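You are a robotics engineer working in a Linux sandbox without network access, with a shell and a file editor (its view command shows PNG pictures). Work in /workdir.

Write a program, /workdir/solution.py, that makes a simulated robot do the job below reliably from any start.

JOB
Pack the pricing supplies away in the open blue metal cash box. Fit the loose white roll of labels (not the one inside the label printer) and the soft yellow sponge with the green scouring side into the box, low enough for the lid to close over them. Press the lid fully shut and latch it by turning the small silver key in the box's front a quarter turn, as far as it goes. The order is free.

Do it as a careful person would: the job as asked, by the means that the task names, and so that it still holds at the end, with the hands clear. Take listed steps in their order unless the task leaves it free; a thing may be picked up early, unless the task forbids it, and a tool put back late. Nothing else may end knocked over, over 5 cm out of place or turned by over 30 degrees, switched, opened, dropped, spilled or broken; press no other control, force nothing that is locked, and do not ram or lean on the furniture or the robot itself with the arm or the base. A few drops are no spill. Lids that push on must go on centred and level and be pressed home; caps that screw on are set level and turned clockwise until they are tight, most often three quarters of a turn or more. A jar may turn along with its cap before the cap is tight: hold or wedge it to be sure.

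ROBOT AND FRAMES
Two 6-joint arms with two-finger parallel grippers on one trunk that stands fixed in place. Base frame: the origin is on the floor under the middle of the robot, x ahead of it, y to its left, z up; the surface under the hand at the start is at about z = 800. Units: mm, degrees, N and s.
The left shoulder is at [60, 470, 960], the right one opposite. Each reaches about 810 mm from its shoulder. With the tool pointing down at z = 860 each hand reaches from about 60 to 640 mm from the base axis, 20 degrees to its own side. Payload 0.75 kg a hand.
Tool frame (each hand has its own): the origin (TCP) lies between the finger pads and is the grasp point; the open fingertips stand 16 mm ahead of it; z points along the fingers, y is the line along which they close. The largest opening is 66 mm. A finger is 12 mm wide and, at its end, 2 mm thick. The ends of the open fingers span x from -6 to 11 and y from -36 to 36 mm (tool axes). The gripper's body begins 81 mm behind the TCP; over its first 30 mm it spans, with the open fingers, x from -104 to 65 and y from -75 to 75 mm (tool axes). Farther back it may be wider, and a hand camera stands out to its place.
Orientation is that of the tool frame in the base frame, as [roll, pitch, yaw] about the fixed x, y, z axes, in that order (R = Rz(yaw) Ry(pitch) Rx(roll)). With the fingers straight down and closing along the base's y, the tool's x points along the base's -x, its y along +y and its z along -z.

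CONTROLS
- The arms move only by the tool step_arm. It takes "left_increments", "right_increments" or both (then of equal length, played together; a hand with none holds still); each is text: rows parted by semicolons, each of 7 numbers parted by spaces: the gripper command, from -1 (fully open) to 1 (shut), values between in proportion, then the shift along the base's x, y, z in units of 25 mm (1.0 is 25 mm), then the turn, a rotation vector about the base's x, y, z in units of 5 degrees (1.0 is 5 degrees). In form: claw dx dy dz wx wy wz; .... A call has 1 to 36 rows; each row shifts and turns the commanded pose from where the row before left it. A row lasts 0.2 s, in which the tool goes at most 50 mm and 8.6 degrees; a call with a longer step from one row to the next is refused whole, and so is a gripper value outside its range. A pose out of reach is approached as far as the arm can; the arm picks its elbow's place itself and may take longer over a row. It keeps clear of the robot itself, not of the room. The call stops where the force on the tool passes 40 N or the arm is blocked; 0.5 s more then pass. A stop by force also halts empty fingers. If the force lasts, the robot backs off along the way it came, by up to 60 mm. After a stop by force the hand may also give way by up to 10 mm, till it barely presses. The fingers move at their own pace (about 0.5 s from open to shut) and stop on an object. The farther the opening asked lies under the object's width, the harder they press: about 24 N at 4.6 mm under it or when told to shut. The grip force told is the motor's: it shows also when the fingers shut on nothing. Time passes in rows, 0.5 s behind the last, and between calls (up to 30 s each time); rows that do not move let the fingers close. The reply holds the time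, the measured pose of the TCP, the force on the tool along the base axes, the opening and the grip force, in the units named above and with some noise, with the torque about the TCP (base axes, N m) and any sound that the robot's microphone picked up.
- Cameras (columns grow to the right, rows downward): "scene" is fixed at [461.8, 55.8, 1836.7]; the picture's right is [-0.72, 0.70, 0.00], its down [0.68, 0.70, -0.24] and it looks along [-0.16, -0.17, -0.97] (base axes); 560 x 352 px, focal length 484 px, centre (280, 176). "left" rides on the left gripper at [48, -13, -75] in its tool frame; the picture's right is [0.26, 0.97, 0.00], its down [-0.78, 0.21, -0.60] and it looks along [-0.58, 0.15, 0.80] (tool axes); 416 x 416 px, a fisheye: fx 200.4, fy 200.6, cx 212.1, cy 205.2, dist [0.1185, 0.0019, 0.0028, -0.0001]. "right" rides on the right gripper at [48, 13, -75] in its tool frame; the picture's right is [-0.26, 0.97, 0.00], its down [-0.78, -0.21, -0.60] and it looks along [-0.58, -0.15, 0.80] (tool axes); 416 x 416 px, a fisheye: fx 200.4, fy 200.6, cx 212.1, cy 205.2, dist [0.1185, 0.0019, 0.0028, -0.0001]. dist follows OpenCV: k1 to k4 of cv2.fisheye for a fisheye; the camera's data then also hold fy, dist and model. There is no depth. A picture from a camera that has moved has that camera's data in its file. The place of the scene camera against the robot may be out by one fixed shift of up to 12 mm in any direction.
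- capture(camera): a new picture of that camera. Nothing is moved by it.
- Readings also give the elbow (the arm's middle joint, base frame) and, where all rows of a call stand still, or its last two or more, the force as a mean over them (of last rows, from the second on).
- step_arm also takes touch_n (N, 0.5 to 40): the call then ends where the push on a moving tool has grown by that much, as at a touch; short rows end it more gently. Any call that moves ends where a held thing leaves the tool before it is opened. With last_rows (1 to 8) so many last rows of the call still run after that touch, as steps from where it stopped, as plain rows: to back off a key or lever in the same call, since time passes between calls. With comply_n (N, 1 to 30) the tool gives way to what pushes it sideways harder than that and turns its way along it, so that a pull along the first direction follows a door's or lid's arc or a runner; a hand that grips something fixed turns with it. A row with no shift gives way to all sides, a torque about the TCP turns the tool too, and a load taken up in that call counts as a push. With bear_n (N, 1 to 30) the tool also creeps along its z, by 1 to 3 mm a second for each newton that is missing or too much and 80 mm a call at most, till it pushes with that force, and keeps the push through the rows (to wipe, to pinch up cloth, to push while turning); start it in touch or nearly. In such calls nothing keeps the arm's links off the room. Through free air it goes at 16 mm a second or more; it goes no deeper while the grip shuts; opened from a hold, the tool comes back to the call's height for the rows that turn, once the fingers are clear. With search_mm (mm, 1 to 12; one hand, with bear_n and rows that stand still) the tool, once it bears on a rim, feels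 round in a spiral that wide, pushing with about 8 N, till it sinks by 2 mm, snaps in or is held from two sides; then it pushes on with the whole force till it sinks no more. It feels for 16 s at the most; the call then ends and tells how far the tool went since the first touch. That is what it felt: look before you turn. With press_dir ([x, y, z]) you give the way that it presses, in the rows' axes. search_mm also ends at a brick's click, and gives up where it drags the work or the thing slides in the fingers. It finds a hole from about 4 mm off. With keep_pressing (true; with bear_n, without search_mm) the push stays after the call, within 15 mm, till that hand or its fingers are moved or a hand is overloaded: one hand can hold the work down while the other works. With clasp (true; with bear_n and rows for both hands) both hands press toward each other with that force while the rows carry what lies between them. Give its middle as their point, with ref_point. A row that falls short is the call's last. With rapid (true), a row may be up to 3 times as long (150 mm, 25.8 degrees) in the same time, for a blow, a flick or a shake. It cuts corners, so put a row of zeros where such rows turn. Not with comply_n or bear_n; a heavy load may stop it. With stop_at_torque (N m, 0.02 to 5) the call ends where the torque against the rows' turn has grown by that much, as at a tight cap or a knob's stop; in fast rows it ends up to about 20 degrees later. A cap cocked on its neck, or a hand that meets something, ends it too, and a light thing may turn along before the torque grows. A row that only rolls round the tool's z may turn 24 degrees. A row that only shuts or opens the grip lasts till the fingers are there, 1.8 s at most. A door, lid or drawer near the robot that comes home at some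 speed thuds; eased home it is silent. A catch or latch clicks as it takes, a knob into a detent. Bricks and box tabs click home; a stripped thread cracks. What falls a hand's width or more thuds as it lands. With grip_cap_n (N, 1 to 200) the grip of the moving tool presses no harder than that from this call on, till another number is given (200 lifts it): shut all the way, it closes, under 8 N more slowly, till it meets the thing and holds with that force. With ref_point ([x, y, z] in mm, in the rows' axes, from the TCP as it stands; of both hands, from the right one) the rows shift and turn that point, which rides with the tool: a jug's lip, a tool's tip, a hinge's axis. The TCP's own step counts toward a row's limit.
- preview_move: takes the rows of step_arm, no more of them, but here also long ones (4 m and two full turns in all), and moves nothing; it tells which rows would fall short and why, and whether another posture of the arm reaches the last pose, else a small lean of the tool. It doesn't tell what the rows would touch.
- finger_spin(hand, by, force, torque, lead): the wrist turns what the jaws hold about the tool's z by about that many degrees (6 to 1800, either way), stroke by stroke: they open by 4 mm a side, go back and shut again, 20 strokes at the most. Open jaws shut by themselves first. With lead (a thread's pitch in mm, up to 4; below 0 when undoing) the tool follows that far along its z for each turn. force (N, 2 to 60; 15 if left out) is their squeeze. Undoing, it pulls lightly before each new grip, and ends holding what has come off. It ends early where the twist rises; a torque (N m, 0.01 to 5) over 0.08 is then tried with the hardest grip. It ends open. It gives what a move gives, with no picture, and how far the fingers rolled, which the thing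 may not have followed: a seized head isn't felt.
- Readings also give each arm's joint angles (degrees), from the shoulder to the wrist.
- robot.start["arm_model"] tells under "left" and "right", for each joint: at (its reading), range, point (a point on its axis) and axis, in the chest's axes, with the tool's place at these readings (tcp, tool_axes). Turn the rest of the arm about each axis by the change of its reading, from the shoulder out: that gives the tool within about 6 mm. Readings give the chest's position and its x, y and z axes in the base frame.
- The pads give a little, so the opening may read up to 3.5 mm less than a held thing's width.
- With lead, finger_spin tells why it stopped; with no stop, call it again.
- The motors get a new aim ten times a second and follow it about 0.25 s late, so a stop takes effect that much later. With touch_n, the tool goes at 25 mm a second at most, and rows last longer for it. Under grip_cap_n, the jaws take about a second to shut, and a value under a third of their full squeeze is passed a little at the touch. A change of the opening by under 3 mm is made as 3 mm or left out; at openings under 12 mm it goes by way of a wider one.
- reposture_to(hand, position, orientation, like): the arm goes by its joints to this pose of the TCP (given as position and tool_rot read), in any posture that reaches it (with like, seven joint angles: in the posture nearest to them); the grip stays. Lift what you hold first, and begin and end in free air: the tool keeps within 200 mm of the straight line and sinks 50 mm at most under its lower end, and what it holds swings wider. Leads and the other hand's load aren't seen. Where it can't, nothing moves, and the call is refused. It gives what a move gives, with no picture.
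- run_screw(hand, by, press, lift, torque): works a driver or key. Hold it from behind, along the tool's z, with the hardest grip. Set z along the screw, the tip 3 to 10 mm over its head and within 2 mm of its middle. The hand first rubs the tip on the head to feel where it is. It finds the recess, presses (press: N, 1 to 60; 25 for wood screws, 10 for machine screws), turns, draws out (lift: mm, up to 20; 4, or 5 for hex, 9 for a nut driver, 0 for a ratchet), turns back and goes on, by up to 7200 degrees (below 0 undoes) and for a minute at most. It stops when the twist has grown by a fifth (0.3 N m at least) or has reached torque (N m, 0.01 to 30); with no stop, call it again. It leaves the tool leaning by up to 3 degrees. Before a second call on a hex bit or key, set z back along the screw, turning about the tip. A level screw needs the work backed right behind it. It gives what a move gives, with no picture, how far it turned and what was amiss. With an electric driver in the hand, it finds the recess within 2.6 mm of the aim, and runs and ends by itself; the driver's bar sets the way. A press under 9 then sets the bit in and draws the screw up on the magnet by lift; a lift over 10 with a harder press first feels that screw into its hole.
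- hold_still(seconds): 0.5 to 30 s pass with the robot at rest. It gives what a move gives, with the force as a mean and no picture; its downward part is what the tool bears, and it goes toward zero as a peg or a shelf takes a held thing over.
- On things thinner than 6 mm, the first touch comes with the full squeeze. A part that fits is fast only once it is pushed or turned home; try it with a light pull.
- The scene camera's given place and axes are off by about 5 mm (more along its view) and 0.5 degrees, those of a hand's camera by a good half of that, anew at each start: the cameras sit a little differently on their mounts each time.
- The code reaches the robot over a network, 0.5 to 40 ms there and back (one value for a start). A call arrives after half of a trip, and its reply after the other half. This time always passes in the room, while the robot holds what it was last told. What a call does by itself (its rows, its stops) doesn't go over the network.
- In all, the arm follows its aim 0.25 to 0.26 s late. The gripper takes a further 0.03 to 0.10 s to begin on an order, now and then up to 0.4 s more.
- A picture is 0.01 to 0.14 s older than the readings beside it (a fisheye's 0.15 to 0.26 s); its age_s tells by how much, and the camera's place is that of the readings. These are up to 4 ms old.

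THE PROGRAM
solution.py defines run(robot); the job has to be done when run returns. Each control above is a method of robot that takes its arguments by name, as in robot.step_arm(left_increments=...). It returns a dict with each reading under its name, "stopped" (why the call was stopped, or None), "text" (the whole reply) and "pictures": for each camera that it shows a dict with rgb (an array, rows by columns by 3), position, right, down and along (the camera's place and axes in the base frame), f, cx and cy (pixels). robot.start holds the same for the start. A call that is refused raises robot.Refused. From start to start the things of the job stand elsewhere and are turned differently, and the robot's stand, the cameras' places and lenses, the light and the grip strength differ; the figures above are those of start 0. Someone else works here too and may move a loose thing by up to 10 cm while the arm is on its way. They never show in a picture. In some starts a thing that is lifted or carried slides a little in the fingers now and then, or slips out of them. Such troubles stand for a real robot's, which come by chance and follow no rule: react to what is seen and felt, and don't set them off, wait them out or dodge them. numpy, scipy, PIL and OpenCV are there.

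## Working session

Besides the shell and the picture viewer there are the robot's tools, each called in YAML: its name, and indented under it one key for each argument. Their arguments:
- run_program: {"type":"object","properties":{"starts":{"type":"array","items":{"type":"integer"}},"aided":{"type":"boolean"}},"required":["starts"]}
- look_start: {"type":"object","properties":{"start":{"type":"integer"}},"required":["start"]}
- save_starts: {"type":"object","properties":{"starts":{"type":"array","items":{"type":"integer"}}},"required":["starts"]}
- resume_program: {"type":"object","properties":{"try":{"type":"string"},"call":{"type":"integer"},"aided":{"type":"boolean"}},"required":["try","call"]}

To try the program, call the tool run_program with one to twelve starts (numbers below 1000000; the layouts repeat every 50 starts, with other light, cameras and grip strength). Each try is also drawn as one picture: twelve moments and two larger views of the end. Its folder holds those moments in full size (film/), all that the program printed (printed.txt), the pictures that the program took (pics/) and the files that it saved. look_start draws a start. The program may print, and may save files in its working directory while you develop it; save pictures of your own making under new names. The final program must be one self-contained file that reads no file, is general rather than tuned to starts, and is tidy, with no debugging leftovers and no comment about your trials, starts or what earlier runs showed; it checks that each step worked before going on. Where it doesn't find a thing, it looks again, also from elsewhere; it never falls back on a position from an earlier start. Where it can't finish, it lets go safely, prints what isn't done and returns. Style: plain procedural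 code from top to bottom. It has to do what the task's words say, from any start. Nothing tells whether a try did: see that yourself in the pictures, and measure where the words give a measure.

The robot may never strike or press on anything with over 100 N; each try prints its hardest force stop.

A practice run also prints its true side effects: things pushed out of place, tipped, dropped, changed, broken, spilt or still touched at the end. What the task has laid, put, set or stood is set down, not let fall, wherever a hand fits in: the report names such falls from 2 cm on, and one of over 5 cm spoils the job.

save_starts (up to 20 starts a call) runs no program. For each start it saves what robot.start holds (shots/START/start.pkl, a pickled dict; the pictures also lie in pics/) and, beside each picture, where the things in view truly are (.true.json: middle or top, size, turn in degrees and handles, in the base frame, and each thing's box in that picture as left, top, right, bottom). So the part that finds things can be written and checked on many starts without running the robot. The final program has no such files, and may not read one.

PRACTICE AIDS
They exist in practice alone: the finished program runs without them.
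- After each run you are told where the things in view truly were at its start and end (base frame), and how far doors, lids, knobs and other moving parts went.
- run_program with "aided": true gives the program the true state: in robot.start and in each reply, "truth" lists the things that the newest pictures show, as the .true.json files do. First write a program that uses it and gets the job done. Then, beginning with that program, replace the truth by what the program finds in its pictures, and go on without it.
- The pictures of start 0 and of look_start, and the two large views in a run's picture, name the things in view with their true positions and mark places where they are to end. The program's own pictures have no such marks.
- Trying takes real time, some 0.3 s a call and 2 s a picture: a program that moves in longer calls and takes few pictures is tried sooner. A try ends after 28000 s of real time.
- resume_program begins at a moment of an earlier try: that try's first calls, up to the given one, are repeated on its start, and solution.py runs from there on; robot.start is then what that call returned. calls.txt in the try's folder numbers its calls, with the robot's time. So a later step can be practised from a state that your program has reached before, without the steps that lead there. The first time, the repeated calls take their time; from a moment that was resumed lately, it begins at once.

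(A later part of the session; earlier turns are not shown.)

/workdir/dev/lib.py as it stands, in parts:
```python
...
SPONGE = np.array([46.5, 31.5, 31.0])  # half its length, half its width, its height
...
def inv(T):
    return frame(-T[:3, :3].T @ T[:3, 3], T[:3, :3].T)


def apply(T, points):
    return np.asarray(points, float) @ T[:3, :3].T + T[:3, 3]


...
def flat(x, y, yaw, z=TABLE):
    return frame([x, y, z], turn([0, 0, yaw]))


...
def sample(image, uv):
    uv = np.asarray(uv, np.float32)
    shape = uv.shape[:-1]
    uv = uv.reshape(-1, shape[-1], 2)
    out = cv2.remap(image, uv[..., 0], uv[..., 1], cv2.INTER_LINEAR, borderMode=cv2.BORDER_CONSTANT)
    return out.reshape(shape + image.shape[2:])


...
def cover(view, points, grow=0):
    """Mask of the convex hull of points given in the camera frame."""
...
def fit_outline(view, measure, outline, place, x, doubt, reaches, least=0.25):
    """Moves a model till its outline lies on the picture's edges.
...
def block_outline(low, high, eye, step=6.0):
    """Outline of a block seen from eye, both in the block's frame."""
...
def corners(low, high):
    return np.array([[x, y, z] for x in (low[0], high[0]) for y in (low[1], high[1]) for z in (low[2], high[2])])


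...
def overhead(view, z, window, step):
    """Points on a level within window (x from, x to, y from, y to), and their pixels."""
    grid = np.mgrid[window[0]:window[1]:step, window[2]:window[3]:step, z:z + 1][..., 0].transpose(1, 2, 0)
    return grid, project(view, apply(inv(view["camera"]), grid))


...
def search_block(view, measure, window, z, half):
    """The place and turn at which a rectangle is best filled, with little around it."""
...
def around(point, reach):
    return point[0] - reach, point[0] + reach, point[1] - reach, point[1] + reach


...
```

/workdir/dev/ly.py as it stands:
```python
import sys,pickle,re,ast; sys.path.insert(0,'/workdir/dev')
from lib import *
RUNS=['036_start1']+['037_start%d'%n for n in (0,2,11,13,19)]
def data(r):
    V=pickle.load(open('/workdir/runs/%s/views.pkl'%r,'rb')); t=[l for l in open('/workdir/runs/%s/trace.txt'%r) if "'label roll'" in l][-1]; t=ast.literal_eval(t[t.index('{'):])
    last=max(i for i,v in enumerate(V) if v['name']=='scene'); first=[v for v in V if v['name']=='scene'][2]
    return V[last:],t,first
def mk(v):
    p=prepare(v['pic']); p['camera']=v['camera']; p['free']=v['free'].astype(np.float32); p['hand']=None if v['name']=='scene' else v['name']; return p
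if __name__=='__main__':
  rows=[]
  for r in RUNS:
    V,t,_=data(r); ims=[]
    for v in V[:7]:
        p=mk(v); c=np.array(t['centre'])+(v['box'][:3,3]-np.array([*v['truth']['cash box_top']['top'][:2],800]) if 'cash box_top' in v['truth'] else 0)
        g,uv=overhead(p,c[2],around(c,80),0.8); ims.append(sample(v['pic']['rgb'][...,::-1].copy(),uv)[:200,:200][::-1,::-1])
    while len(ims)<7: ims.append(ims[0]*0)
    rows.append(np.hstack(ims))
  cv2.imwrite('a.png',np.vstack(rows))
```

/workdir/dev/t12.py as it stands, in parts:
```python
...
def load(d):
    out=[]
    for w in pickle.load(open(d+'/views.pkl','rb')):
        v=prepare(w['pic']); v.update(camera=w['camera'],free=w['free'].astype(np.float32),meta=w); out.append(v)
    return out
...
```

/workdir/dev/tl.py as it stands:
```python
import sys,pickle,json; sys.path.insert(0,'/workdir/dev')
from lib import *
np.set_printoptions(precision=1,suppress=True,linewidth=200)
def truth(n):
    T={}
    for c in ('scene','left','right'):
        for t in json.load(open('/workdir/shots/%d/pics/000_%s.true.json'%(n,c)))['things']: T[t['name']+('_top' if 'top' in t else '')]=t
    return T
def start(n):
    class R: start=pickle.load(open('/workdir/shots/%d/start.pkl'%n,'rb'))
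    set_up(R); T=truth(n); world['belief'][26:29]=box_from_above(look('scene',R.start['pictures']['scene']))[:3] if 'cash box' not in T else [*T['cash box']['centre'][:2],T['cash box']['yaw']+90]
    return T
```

View /workdir/dev/a.png

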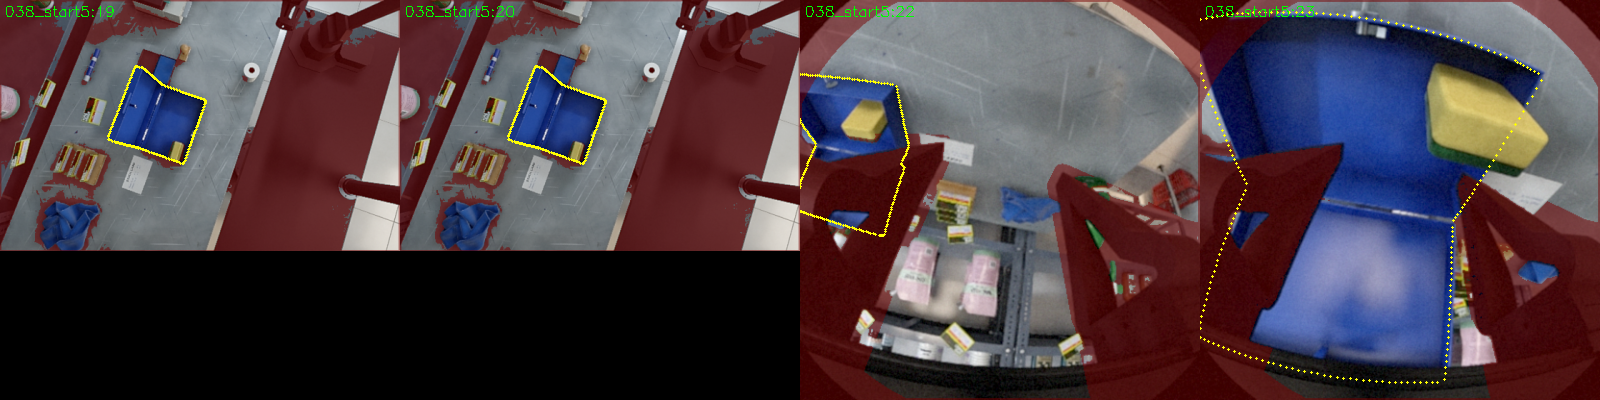

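run_program:
  starts: [17,20,21,24]
  aided: true

```text
start 17: the program ran to its end; ended at 132 s after 84 calls; force stops 0; side effects: sponge tipped; sponge was dropped, not set down; picture: runs/039_start17/film.png
truly, at the start (base frame, mm): label roll middle [457.0, -224.0, 831.0], turned 107.0 degrees; cash box top [478.0, 0.0, 803.0], turned -90.0 degrees; sponge middle [312.0, 167.0, 816.0]; cash box lid middle [601.0, 0.0, 933.0], turned to 105.0 degrees (shut 0.0, open 105.0); cash box key middle [381.0, 4.0, 826.0], turned to -0.0 degrees (shut 0.0, open 90.0); cash box middle [471.0, 0.0, 828.0], turned -90.0 degrees; rubber stamp middle [530.0, -280.0, 839.0], turned -90.0 degrees; stock card middle [540.0, 220.0, 800.0], turned -90.0 degrees
truly, at the end (base frame, mm): label roll middle [457.0, -224.0, 831.0], turned 107.0 degrees; cash box top [478.0, 0.0, 803.0], turned -90.0 degrees; sponge middle [442.0, 24.0, 851.0]; cash box lid middle [601.0, 0.0, 933.0], turned to 105.0 degrees (shut 0.0, open 105.0); cash box key middle [381.0, 4.0, 826.0], turned to -0.0 degrees (shut 0.0, open 90.0); spray bottle trigger middle [512.0, 614.0, 1025.0], turned to -0.0 degrees (shut 0.0, open 20.0); spray bottle middle [525.0, 580.0, 935.0], turned -70.0 degrees; measuring jug middle [530.0, -660.0, 872.0], turned 10.0 degrees; rubber stamp middle [530.0, -280.0, 839.0], turned -90.0 degrees; stock card middle [540.0, 220.0, 800.0], turned -90.0 degrees
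truly, parts that move: cash box lid turns from 0 (shut) to 105 (open) degrees: 105 at the start, 105 to 105 on the way, 105 at the end; cash box key turns from 0 (shut) to 90 (open) degrees: -0 at the start, -0 to -0 on the way, -0 at the end; spray bottle trigger turns from 0 (shut) to 20 (open) degrees: -0 at the start, -0 to -0 on the way, -0 at the end; print key slides from 0 (shut) to 3 (open) mm: -0 at the start, -0 to -0 on the way, -0 at the end; clear key slides from 0 (shut) to 3 (open) mm: -0 at the start, -0 to -0 on the way, -0 at the end; label station lid turns from 0 (shut) to 105 (open) degrees: -0 at the start, -0 to -0 on the way, -0 at the end; power slider slides from 0 (shut) to 16 (open) mm: 0 at the start, 0 to 0 on the way, 0 at the end

start 20: the program ran to its end; ended at 120 s after 74 calls; force stops 0; side effects: sponge tipped; sponge was dropped, not set down; picture: runs/039_start20/film.png
truly, at the start (base frame, mm): label roll middle [348.0, -197.0, 831.0], turned -120.0 degrees; cash box top [478.0, 0.0, 803.0], turned -90.0 degrees; sponge middle [390.0, 295.0, 816.0]; cash box lid middle [601.0, 0.0, 933.0], turned to 105.0 degrees (shut 0.0, open 105.0); cash box key middle [381.0, 4.0, 826.0], turned to -0.0 degrees (shut 0.0, open 90.0); cash box middle [471.0, 0.0, 828.0], turned -90.0 degrees; rubber stamp middle [530.0, -280.0, 839.0], turned -90.0 degrees; stock card middle [540.0, 220.0, 800.0], turned -90.0 degrees
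truly, at the end (base frame, mm): label roll middle [348.0, -197.0, 831.0], turned -120.0 degrees; cash box top [478.0, 0.0, 803.0], turned -90.0 degrees; sponge middle [356.0, 83.0, 849.0]; cash box lid middle [601.0, 0.0, 933.0], turned to 105.0 degrees (shut 0.0, open 105.0); cash box key middle [381.0, 4.0, 826.0], turned to -0.0 degrees (shut 0.0, open 90.0); cash box middle [471.0, 0.0, 828.0], turned -90.0 degrees; stock card middle [540.0, 220.0, 800.0], turned -90.0 degrees; rubber stamp middle [530.0, -280.0, 839.0], turned -90.0 degrees; price card middle [703.0, 250.0, 844.0], turned -90.0 degrees; ink pad middle [620.0, -190.0, 808.0], turned -90.0 degrees; measuring jug middle [530.0, -660.0, 872.0], turned 10.0 degrees; price card middle [753.0, 250.0, 844.0], turned -90.0 degrees; card block middle [750.0, 250.0, 813.0], turned -90.0 degrees; print key middle [612.0, -516.0, 852.0], slid to -0.0 (shut 0.0, open 3.0)
truly, parts that move: cash box lid turns from 0 (shut) to 105 (open) degrees: 105 at the start, 105 to 105 on the way, 105 at the end; cash box key turns from 0 (shut) to 90 (open) degrees: -0 at the start, -0 to -0 on the way, -0 at the end; spray bottle trigger turns from 0 (shut) to 20 (open) degrees: -0 at the start, -0 to -0 on the way, -0 at the end; print key slides from 0 (shut) to 3 (open) mm: -0 at the start, -0 to -0 on the way, -0 at the end; clear key slides from 0 (shut) to 3 (open) mm: -0 at the start, -0 to -0 on the way, -0 at the end; label station lid turns from 0 (shut) to 105 (open) degrees: -0 at the start, -0 to -0 on the way, -0 at the end

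start 21: the program ran to its end; ended at 129 s after 79 calls; force stops 0; side effects: sponge tipped; picture: runs/039_start21/film.png
truly, at the start (base frame, mm): label roll middle [250.0, -182.0, 831.0], turned -4.0 degrees; cash box top [478.0, 0.0, 803.0], turned -90.0 degrees; sponge middle [310.0, 178.0, 816.0]; cash box lid middle [601.0, 0.0, 933.0], turned to 105.0 degrees (shut 0.0, open 105.0); cash box key middle [381.0, 4.0, 826.0], turned to -0.0 degrees (shut 0.0, open 90.0); cash box middle [471.0, 0.0, 828.0], turned -90.0 degrees; rubber stamp middle [530.0, -280.0, 839.0], turned -90.0 degrees; stock card middle [540.0, 220.0, 800.0], turned -90.0 degrees
truly, at the end (base frame, mm): label roll middle [250.0, -182.0, 831.0], turned -4.0 degrees; cash box top [478.0, 0.0, 803.0], turned -90.0 degrees; sponge middle [339.0, 108.0, 848.0]; cash box lid middle [601.0, 0.0, 933.0], turned to 105.0 degrees (shut 0.0, open 105.0); cash box key middle [381.0, 4.0, 826.0], turned to 0.0 degrees (shut 0.0, open 90.0); cash box middle [471.0, 0.0, 828.0], turned -90.0 degrees; stock card middle [540.0, 220.0, 800.0], turned -90.0 degrees; rubber stamp middle [530.0, -280.0, 839.0], turned -90.0 degrees; price card middle [703.0, 250.0, 844.0], turned -90.0 degrees; ink pad middle [620.0, -190.0, 808.0], turned -90.0 degrees; measuring jug middle [530.0, -660.0, 872.0], turned 10.0 degrees; print key middle [612.0, -516.0, 852.0], slid to -0.0 (shut 0.0, open 3.0); power slider middle [601.0, -579.0, 856.0], slid to 0.0 (shut 0.0, open 16.0); clear key middle [612.0, -548.0, 852.0], slid to -0.0 (shut 0.0, open 3.0)
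truly, parts that move: cash box lid turns from 0 (shut) to 105 (open) degrees: 105 at the start, 105 to 105 on the way, 105 at the end; cash box key turns from 0 (shut) to 90 (open) degrees: -0 at the start, -0 to -0 on the way, 0 at the end; spray bottle trigger turns from 0 (shut) to 20 (open) degrees: -0 at the start, -0 to -0 on the way, -0 at the end; print key slides from 0 (shut) to 3 (open) mm: -0 at the start, -0 to -0 on the way, -0 at the end; power slider slides from 0 (shut) to 16 (open) mm: 0 at the start, 0 to 0 on the way, 0 at the end; clear key slides from 0 (shut) to 3 (open) mm: -0 at the start, -0 to -0 on the way, -0 at the end

start 24: the program ran to its end; ended at 216 s after 136 calls; force stops 0; side effects: sponge tipped; picture: runs/039_start24/film.png
truly, at the start (base frame, mm): label roll middle [405.0, -194.0, 831.0], turned -148.0 degrees; cash box top [478.0, 0.0, 803.0], turned -90.0 degrees; sponge middle [305.0, 300.0, 816.0]; cash box lid middle [601.0, 0.0, 933.0], turned to 105.0 degrees (shut 0.0, open 105.0); cash box key middle [381.0, 4.0, 826.0], turned to -0.0 degrees (shut 0.0, open 90.0); cash box middle [471.0, 0.0, 828.0], turned -90.0 degrees; rubber stamp middle [530.0, -280.0, 839.0], turned -90.0 degrees
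truly, at the end (base frame, mm): label roll middle [405.0, -194.0, 831.0], turned -148.0 degrees; cash box top [478.0, 0.0, 803.0], turned -90.0 degrees; sponge middle [448.0, 98.0, 851.0]; cash box lid middle [601.0, 0.0, 933.0], turned to 105.0 degrees (shut 0.0, open 105.0); cash box key middle [381.0, 4.0, 826.0], turned to -0.0 degrees (shut 0.0, open 90.0); stock card middle [541.0, 220.0, 800.0], turned -89.0 degrees; cash box middle [471.0, 0.0, 828.0], turned -90.0 degrees; card block middle [750.0, 250.0, 813.0], turned -90.0 degrees; blank price card middle [784.0, 49.0, 800.0], turned -86.0 degrees; ink pad middle [620.0, -190.0, 808.0], turned -90.0 degrees; rubber stamp middle [530.0, -280.0, 839.0], turned -90.0 degrees; measuring jug middle [530.0, -660.0, 872.0], turned 10.0 degrees; print key middle [612.0, -516.0, 852.0], slid to -0.0 (shut 0.0, open 3.0); clear key middle [612.0, -548.0, 852.0], slid to -0.0 (shut 0.0, open 3.0); power slider middle [601.0, -579.0, 856.0], slid to 0.0 (shut 0.0, open 16.0)
truly, parts that move: cash box lid turns from 0 (shut) to 105 (open) degrees: 105 at the start, 105 to 105 on the way, 105 at the end; cash box key turns from 0 (shut) to 90 (open) degrees: -0 at the start, -0 to -0 on the way, -0 at the end; print key slides from 0 (shut) to 3 (open) mm: -0 at the start, -0 to -0 on the way, -0 at the end; spray bottle trigger turns from 0 (shut) to 20 (open) degrees: -0 at the start, -0 to -0 on the way, -0 at the end; clear key slides from 0 (shut) to 3 (open) mm: -0 at the start, -0 to -0 on the way, -0 at the end; power slider slides from 0 (shut) to 16 (open) mm: 0 at the start, 0 to 0 on the way, 0 at the end
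```

```bash
cd /workdir/dev; grep -E "RES" ../runs/039_start*/trace.txt | cut -c9-200; cat > sg.py <<'E'
import sys,pickle,re; sys.path.insert(0,'/workdir/dev')
from lib import *
from ly import mk
def cases():
  for r in ['038_start5']+['039_start%d'%n for n in (17,20,21,24)]:
    V=pickle.load(open('/workdir/runs/%s/views.pkl'%r,'rb'))
    for m in re.findall(r'RES .* view (\d+)',open('/workdir/runs/%s/trace.txt'%r).read()):
        i=int(m); t=V[i]['truth']['sponge']; yield r,t,[v for v in V[i-1:] if np.linalg.norm(np.array(v['truth']['sponge']['centre'])-t['centre'])<4]
if __name__=='__main__':
  rows=[]
  for r,t,V in cases():
    ims=[]
    for v in [V[1],V[0]]+[v for v in V[2:] if v['name']!='scene'][:4]:
        p=mk(v); g,uv=overhead(p,t['centre'][2],around(t['centre'],100),1.25); ims.append(sample(v['pic']['rgb'][...,::-1].copy(),uv)[:160,:160][::-1,::-1])
    while len(ims)<6: ims.append(ims[0]*0)
    rows.append(np.hstack(ims))
  if len(rows)%2: rows.append(rows[0]*0)
  cv2.imwrite('a.png',np.hstack([np.vstack(rows[:len(rows)//2]),np.vstack(rows[len(rows)//2:])]))
E
python sg.py
```

```text
039_start17/trace.txt:#47 RES [-74.  59.] view 19 rel [-30.6  28.6  49.4] tilt None z [817. 885.]
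039_start17/trace.txt:#65 RES fail the sponge is nowhere to be seen
039_start17/trace.txt:#84 RES fail again the sponge is nowhere to be seen
039_start20/trace.txt:#48 RES [-100.   66.] view 19 rel [-123.7   86.4   46.8] tilt None z [821. 888.]
039_start20/trace.txt:#66 RES fail the sponge is nowhere to be seen
039_start20/trace.txt:#74 RES fail again the sponge is not where it was
039_start21/trace.txt:#48 RES [-89.  93.] view 19 rel [-172.2   68.4   14.3] tilt None z [829. 829.]
039_start21/trace.txt:#68 RES [-80. 102.] view 25 rel [-136.2  108.4   46.3] tilt None z [813. 882.]
039_start21/trace.txt:#73 RES fail the sponge is not where it was
039_start21/trace.txt:#79 RES fail again the sponge is not where it was
039_start24/trace.txt:#50 RES [-60. 150.] view 19 rel [-103.1  172.1   14.3] tilt None z [803. 829.]
039_start24/trace.txt:#72 RES [-49. 136.] view 25 rel [-12.1 192.1  14.3] tilt None z [804. 829.]
039_start24/trace.txt:#97 RES [-38. 125.] view 33 rel [-27.1 102.1  49.3] tilt None z [822. 880.]
039_start24/trace.txt:#116 RES fail the sponge is not where it was
039_start24/trace.txt:#136 RES fail again the sponge is not where it was
```

View /workdir/dev/a.png

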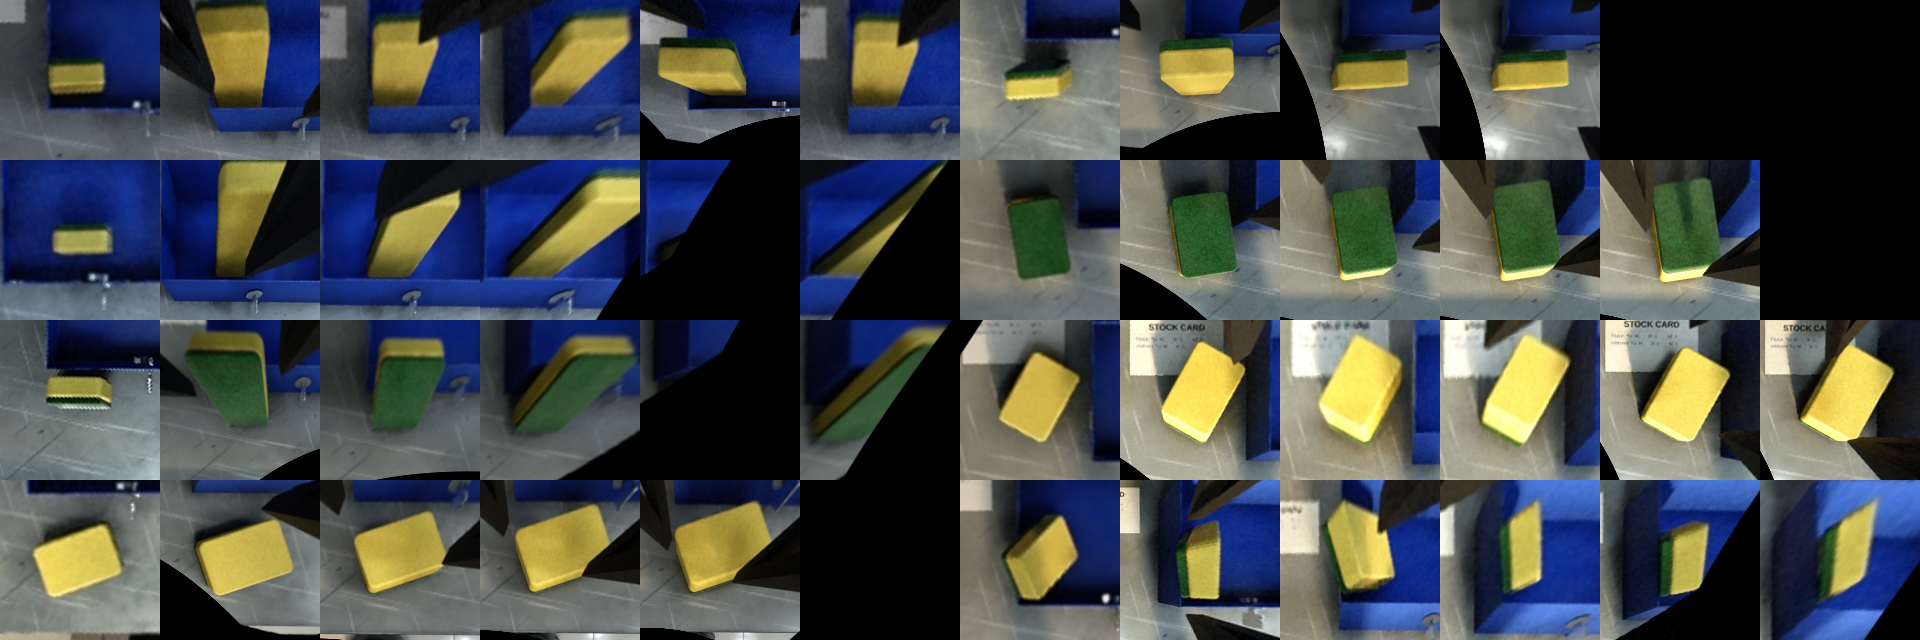

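```bash
cd /workdir; sed -n 44,52p runs/039_start21/calls.txt | cut -c1-150; cat > solution.py <<'E'
def run(robot):
    robot.hold_still(seconds=0.5)
E
```

```text
44 77.5 s step_arm
45 79.0 s hold_still
46 79.0 s capture
47 82.0 s step_arm
48 82.0 s capture
49 82.2 s capture
50 87.1 s step_arm
51 88.2 s step_arm
52 89.1 s step_arm
```

resume_program:
  try: "039_start21"
  call: 48
  aided: true

```text
start 21: the program ran to its end; ended at 83 s after 1 calls; force stops 0; side effects: sponge tipped; sponge was dropped, not set down; picture: runs/040_start21/film.png
truly, at the start (base frame, mm): label roll middle [250.0, -182.0, 831.0], turned -4.0 degrees; cash box top [478.0, 0.0, 803.0], turned -90.0 degrees; sponge middle [310.0, 178.0, 816.0]; cash box lid middle [601.0, 0.0, 933.0], turned to 105.0 degrees (shut 0.0, open 105.0); cash box key middle [381.0, 4.0, 826.0], turned to -0.0 degrees (shut 0.0, open 90.0); cash box middle [471.0, 0.0, 828.0], turned -90.0 degrees; rubber stamp middle [530.0, -280.0, 839.0], turned -90.0 degrees; stock card middle [540.0, 220.0, 800.0], turned -90.0 degrees
truly, at the end (base frame, mm): label roll middle [250.0, -182.0, 831.0], turned -4.0 degrees; cash box top [478.0, 0.0, 803.0], turned -90.0 degrees; sponge middle [303.0, 68.0, 816.0]; cash box lid middle [601.0, 0.0, 933.0], turned to 105.0 degrees (shut 0.0, open 105.0); cash box key middle [381.0, 4.0, 826.0], turned to -0.0 degrees (shut 0.0, open 90.0); spray bottle trigger middle [512.0, 614.0, 1025.0], turned to -0.0 degrees (shut 0.0, open 20.0); spray bottle middle [525.0, 580.0, 935.0], turned -70.0 degrees; rubber stamp middle [530.0, -280.0, 839.0], turned -90.0 degrees; measuring jug middle [530.0, -660.0, 872.0], turned 10.0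 degrees; print key middle [612.0, -516.0, 852.0], slid to -0.0 (shut 0.0, open 3.0); stock card middle [540.0, 220.0, 800.0], turned -90.0 degrees; power slider middle [601.0, -579.0, 856.0], slid to 0.0 (shut 0.0, open 16.0); clear key middle [612.0, -548.0, 852.0], slid to -0.0 (shut 0.0, open 3.0)
truly, parts that move: cash box lid turns from 0 (shut) to 105 (open) degrees: 105 at the start, 105 to 105 on the way, 105 at the end; cash box key turns from 0 (shut) to 90 (open) degrees: -0 at the start, -0 to -0 on the way, -0 at the end; spray bottle trigger turns from 0 (shut) to 20 (open) degrees: -0 at the start, -0 to -0 on the way, -0 at the end; print key slides from 0 (shut) to 3 (open) mm: -0 at the start, -0 to -0 on the way, -0 at the end; power slider slides from 0 (shut) to 16 (open) mm: 0 at the start, 0 to 0 on the way, 0 at the end; clear key slides from 0 (shut) to 3 (open) mm: -0 at the start, -0 to -0 on the way, -0 at the end
```

```bash
cd /workdir/dev; cat > t27.py <<'E'
from sg import *
import tl,lib,glob
def allfits(view,window,floor):
    measure = np.maximum(view["green"], view["yellow"]); length, width, thick = SPONGE; out=[]
    for half, height, top in (((length, width), thick, view["green"]), ((length, width), thick, measure), ((length, thick / 2), 2 * width, measure),((width,thick/2),2*length,measure)):
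        score, guess = search_block(view, top, window, floor + height - 4, half)
        if guess is None: out.append(None); continue
        def outline(x):
            return block_outline([-half[0], -half[1], 2], [*half, height], apply(inv(flat(*x)), view["camera"][:3, 3]), 4.0)
        fit = fit_outline(view, measure, outline, lambda x, p: apply(inv(view["camera"]) @ flat(*x), p), [*guess, floor], [12, 12, 10, 2], (12, 8, 4, 3))
        out.append((score,fit['share'],fit['x']))
    return out
def show(v,c):
    x,y=v['box'][:2,3]; w=(130,x+190,y-560,y+520) if v['name']=='scene' else around(c,90)
    return v['name'][0]+' '+' '.join('%3.0f/%3.0f%s'%(100*f[0],100*f[1],'*' if np.linalg.norm(f[2][:2]-c[:2])>25 else ' ') if f else '   -    ' for f in allfits(mk(v),w,v['box'][2,3]+1))
for r,t,V in cases():
    print(r,t['centre']); print('  ',' | '.join(show(v,np.array(t['centre'])) for v in [V[1]]+[v for v in V[2:] if v['name']!='scene' and np.linalg.norm(v['tool'][:2,3]-t['centre'][:2])<90][:2]))
for d in sorted(glob.glob('/workdir/runs/035*')):
    V=[v for v in pickle.load(open(d+'/views.pkl','rb')) if v['n']>26 and v['lid']>0]; S=[v for v in V if v['name']=='scene']; H=[v for v in V if v['name']!='scene']
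    print(d[-11:],' | '.join(show(v,np.array(v['truth']['sponge']['centre'])) for v in (S[0],S[-1],H[0],H[2])))
E
python t27.py
```

```text
038_start5 [428.0, 90.0, 851.0]
   s   6/ 18*  73/ 20   89/ 33   91/100  | l  21/  0*  67/ 26*  65/ 38   82/ 59 
039_start17 [442.0, 24.0, 851.0]
   s   6/ 16   42/ 16   69/ 44   96/ 91 
039_start20 [356.0, 83.0, 849.0]
   s  11/ 29   57/ 37*  82/ 35   92/ 40  | l  87/ 53*  62/ 53*  57/ 44   72/ 53  | l  58/ 31*  54/ 34*  59/ 34*  66/ 33 
039_start21 [303.0, 68.0, 816.0]
   s   1/  0*  94/ 80   62/ 51   67/ 52* | l    -      96/ 96   63/  7*  90/ 28* | l   0/  0*  88/ 99   68/  7*  89/ 16*
039_start21 [339.0, 108.0, 848.0]
   s  18/ 16   77/ 36   85/ 53   86/100  | l  20/ 15*  82/ 19   86/ 16   97/ 77  | l  21/ 19*  82/ 17   86/ 48   99/ 76 
039_start24 [372.0, 168.0, 816.0]
   s  99/ 81   99/ 81   67/ 28*  71/ 83  | l 100/ 83   92/ 83   63/  9*  88/ 24* | l  99/ 90   82/ 90   63/  9*  86/ 13*
039_start24 [463.0, 188.0, 816.0]
   s  31/ 25*  93/ 46   66/ 28*  65/ 60  | l   0/ 13   93/ 92   65/ 10*  92/ 27* | l   0/  0*  88/ 97   68/  9*  84/ 12*
039_start24 [448.0, 98.0, 851.0]
   s  32/ 24*  92/ 48   68/  0   64/ 35* | l  24/ 34*  74/ 33*  81/ 13   90/ 19* | l  25/ 37*  72/ 38   78/ 11   93/ 23*
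/035_start0 s  97/ 84   96/ 84   60/ 51   71/ 26  | s 100/100  100/100   66/ 74   73/ 39* | l  99/ 87   88/ 87   61/ 26*  92/ 24* | l  95/ 94   72/ 94   69/  6*  84/ 17*
035_start16 s  96/100   94/100   69/ 37*  72/ 27* | s  31/ 16*  36/ 16*  70/ 37*  72/ 27* | l  99/ 85   97/ 85   63/  9   94/ 34* | l 100/ 94   93/ 94   67/ 26*  84/  0*
/035_start2 s 100/ 88   81/ 87   61/ 52   65/  9* | s  98/100   98/100   63/ 42   72/ 76  | l 100/ 84  100/ 84   64/ 12   92/ 37* | l 100/ 95   94/ 95   65/ 12*  84/  4*
035_start22 s  98/ 89   92/ 89   63/ 28*  67/ 37* | s  50/  7*  51/  7*  62/ 23*  58/  8* | l 100/ 87   95/ 87   64/  7   94/ 28* | l  95/ 97   83/ 97   69/  5*  64/  0*
035_start26 s 100/ 69   88/ 70   68/ 18*  67/  6* | s 100/100  100/100   68/ 21*  72/100* | l 100/ 85   96/ 85   64/ 39   92/ 29* | l  99/ 98   81/ 98   66/ 14*  56/  0*
035_start28 s  99/100   98/ 98   61/ 39   71/ 29  | s  99/ 96   99/ 96   66/ 52   74/ 62  | l  99/ 89   99/ 89   63/ 51   94/ 29* | l  91/ 97   85/ 97   68/ 28   75/ 16*
/035_start4 s  98/ 87   79/ 90   62/ 21*  83/  8* | s  99/ 79   98/ 79   65/ 33   81/  9* | l  99/ 89   96/ 89   65/ 52   91/ 45* | l  99/ 95   95/ 95   65/ 43   84/ 13*
/035_start7 s  98/ 86   94/ 86   61/ 32   72/ 10* | s  99/100   99/100   60/ 32   73/ 12* | l  99/ 87   96/ 87   64/  7   94/ 28* | l  98/ 97   86/ 97   66/ 36*  82/  0*
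```

```bash
cd /workdir/dev; python - <<'E'
s=open('t27.py').read()
a=s.index('def allfits'); b=s.index('for r,t,V in cases')
s=s[:a]+'''def allfits(view,window,floor):
    measure = np.maximum(view["green"], view["yellow"]); length, width, thick = SPONGE; out=[]
    for half, height, top in (((length, width), thick, view["green"]), ((length, width), thick, measure), ((length, thick / 2), 2 * width, measure),((width,thick/2),2*length,measure)):
        score, guess = search_block(view, top if height==thick else measure, window, floor + max(thick-4,height/2), (length,width) if height==thick else (half[0],24))
        if score<0.4: out.append(None); continue
        low,high=[-half[0], -half[1], 2], [*half, height]
        def outline(x):
            return block_outline(low,high, apply(inv(flat(*x)), view["camera"][:3, 3]), 4.0)
        fits=[]
        for yaw in ([0] if height==thick else range(0,180,30)):
            fit = fit_outline(view, measure, outline, lambda x, p: apply(inv(view["camera"]) @ flat(*x), p), np.add([*guess, floor],[0,0,yaw,0]), [12, 12, 10, 2], (24,12, 8, 4, 3) if view['hand'] else (8,5,3,3))
            pts=apply(inv(view['camera'])@flat(*fit['x']),corners(low,high)); inside=cover(view,pts); near=cover(view,pts,20 if view['hand'] else 8); free=view['free']>0
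            iou=measure[inside&free].sum()/((inside&free).sum()+measure[near&~inside&free].sum()+1)
            fits.append((iou,fit['share'],fit['x']))
        out.append(max(fits,key=lambda f:f[0]+f[1]))
    return out
def show(v,c):
    x,y=v['box'][:2,3]; w=(130,x+190,y-560,y+520) if v['name']=='scene' else around(c,90)
    return v['name'][0]+' '+' '.join('%3.0f/%3.0f%s'%(100*f[0],100*f[1],'*' if np.linalg.norm(f[2][:2]-c[:2])>25 else ' ') if f else '   -    ' for f in allfits(mk(v),w,v['box'][2,3]+1))
'''+s[b:]
open('t27.py','w').write(s)
E
time python t27.py
```

```text
038_start5 [428.0, 90.0, 851.0]
   s    -      48/ 20   83/ 31   90/100  | l    -      68/ 22*  72/ 24*  55/ 27*
039_start17 [442.0, 24.0, 851.0]
   s    -      33/ 17   58/ 47   75/ 91 
039_start20 [356.0, 83.0, 849.0]
   s    -      42/ 32   60/ 37   70/ 41  | l  78/ 53*  78/ 53*  62/ 40   77/ 56  | l  71/ 41*  71/ 40*  63/ 26   78/ 33 
039_start21 [303.0, 68.0, 816.0]
   s    -      93/ 80   62/ 34   67/ 51  | l    -      97/ 96   82/ 32   68/ 24  | l    -      97/ 99   70/ 15   57/ 26 
039_start21 [339.0, 108.0, 848.0]
   s    -      56/ 36   63/ 48   88/100  | l    -      75/ 19   75/ 37   63/ 44  | l    -      74/ 19   75/ 36   63/ 43 
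039_start24 [372.0, 168.0, 816.0]
   s  95/ 81   95/ 81   62/ 57   67/ 83  | l  92/ 83   92/ 83   65/ 30   64/ 37  | l  92/ 90   92/ 90   69/ 28   51/ 33 
039_start24 [463.0, 188.0, 816.0]
   s    -      89/ 46   56/  0*  62/ 60  | l    -      93/ 93   74/ 25   62/ 30  | l    -      93/ 97   78/ 25   56/ 32 
039_start24 [448.0, 98.0, 851.0]
   s    -      85/ 39   54/ 22   55/ 36  | l    -      61/ 32*  46/ 24*  29/ 10  | l    -      64/ 35*  45/ 31   32/  5 
/035_start0 s  92/ 84   92/ 84   70/ 51   61/ 38  | s  98/100   98/100   65/ 80   57/ 62  | l  94/ 87   94/ 87   76/ 26   65/ 35  | l  94/ 94   94/ 94   62/ 24   46/ 30*
035_start16 s  93/100   93/100   67/ 67   52/ 47* | s    -        -      28/ 35*  30/ 33* | l  96/ 85   96/ 85   65/ 27   81/ 36  | l  97/ 94   97/ 94   70/ 26   57/ 29 
/035_start2 s  93/ 87   93/ 87   69/ 51   63/ 35* | s  94/ 95   94/ 94   66/ 34   67/ 35* | l  95/ 84   95/ 84   67/ 35   84/ 36* | l  96/ 95   96/ 95   71/ 29   57/ 30 
035_start22 s  90/ 94   90/ 92   65/ 48   62/ 32* | s  36/  7*  36/  7*  49/ 22*  62/ 41* | l  93/ 87   93/ 87   72/ 26   76/ 31* | l  92/ 97   92/ 97   73/ 52   44/ 30*
035_start26 s  91/ 67   92/ 69   66/ 46   65/ 40* | s  95/100   95/100   59/ 61   65/ 36* | l  94/ 86   94/ 85   81/ 38   71/ 28  | l  95/ 98   95/100   62/ 35   50/ 20 
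035_start28 s  84/100   85/ 98   77/ 42   56/ 27  | s  92/ 96   92/ 96   58/ 47   63/ 62* | l  92/ 91   92/ 91   83/ 36   72/ 32  | l  88/ 97   88/ 97   70/ 14   45/ 33 
/035_start4 s  89/ 89   90/ 87   70/ 69   63/ 32  | s  85/ 50   85/ 50   75/ 29   53/ 33  | l  95/ 89   95/ 89   74/ 50   87/ 46* | l  96/ 95   96/ 95   85/ 55   49/ 22*
/035_start7 s  93/ 83   92/ 83   62/ 51   72/ 67  | s  95/100   95/100   67/ 32   58/  7  | l  96/ 87   96/ 87   74/ 28   79/ 28* | l  96/ 97   96/ 97   76/ 51   51/ 34*
real	0m30.684s
user	0m30.539s
sys	0m0.147s
```

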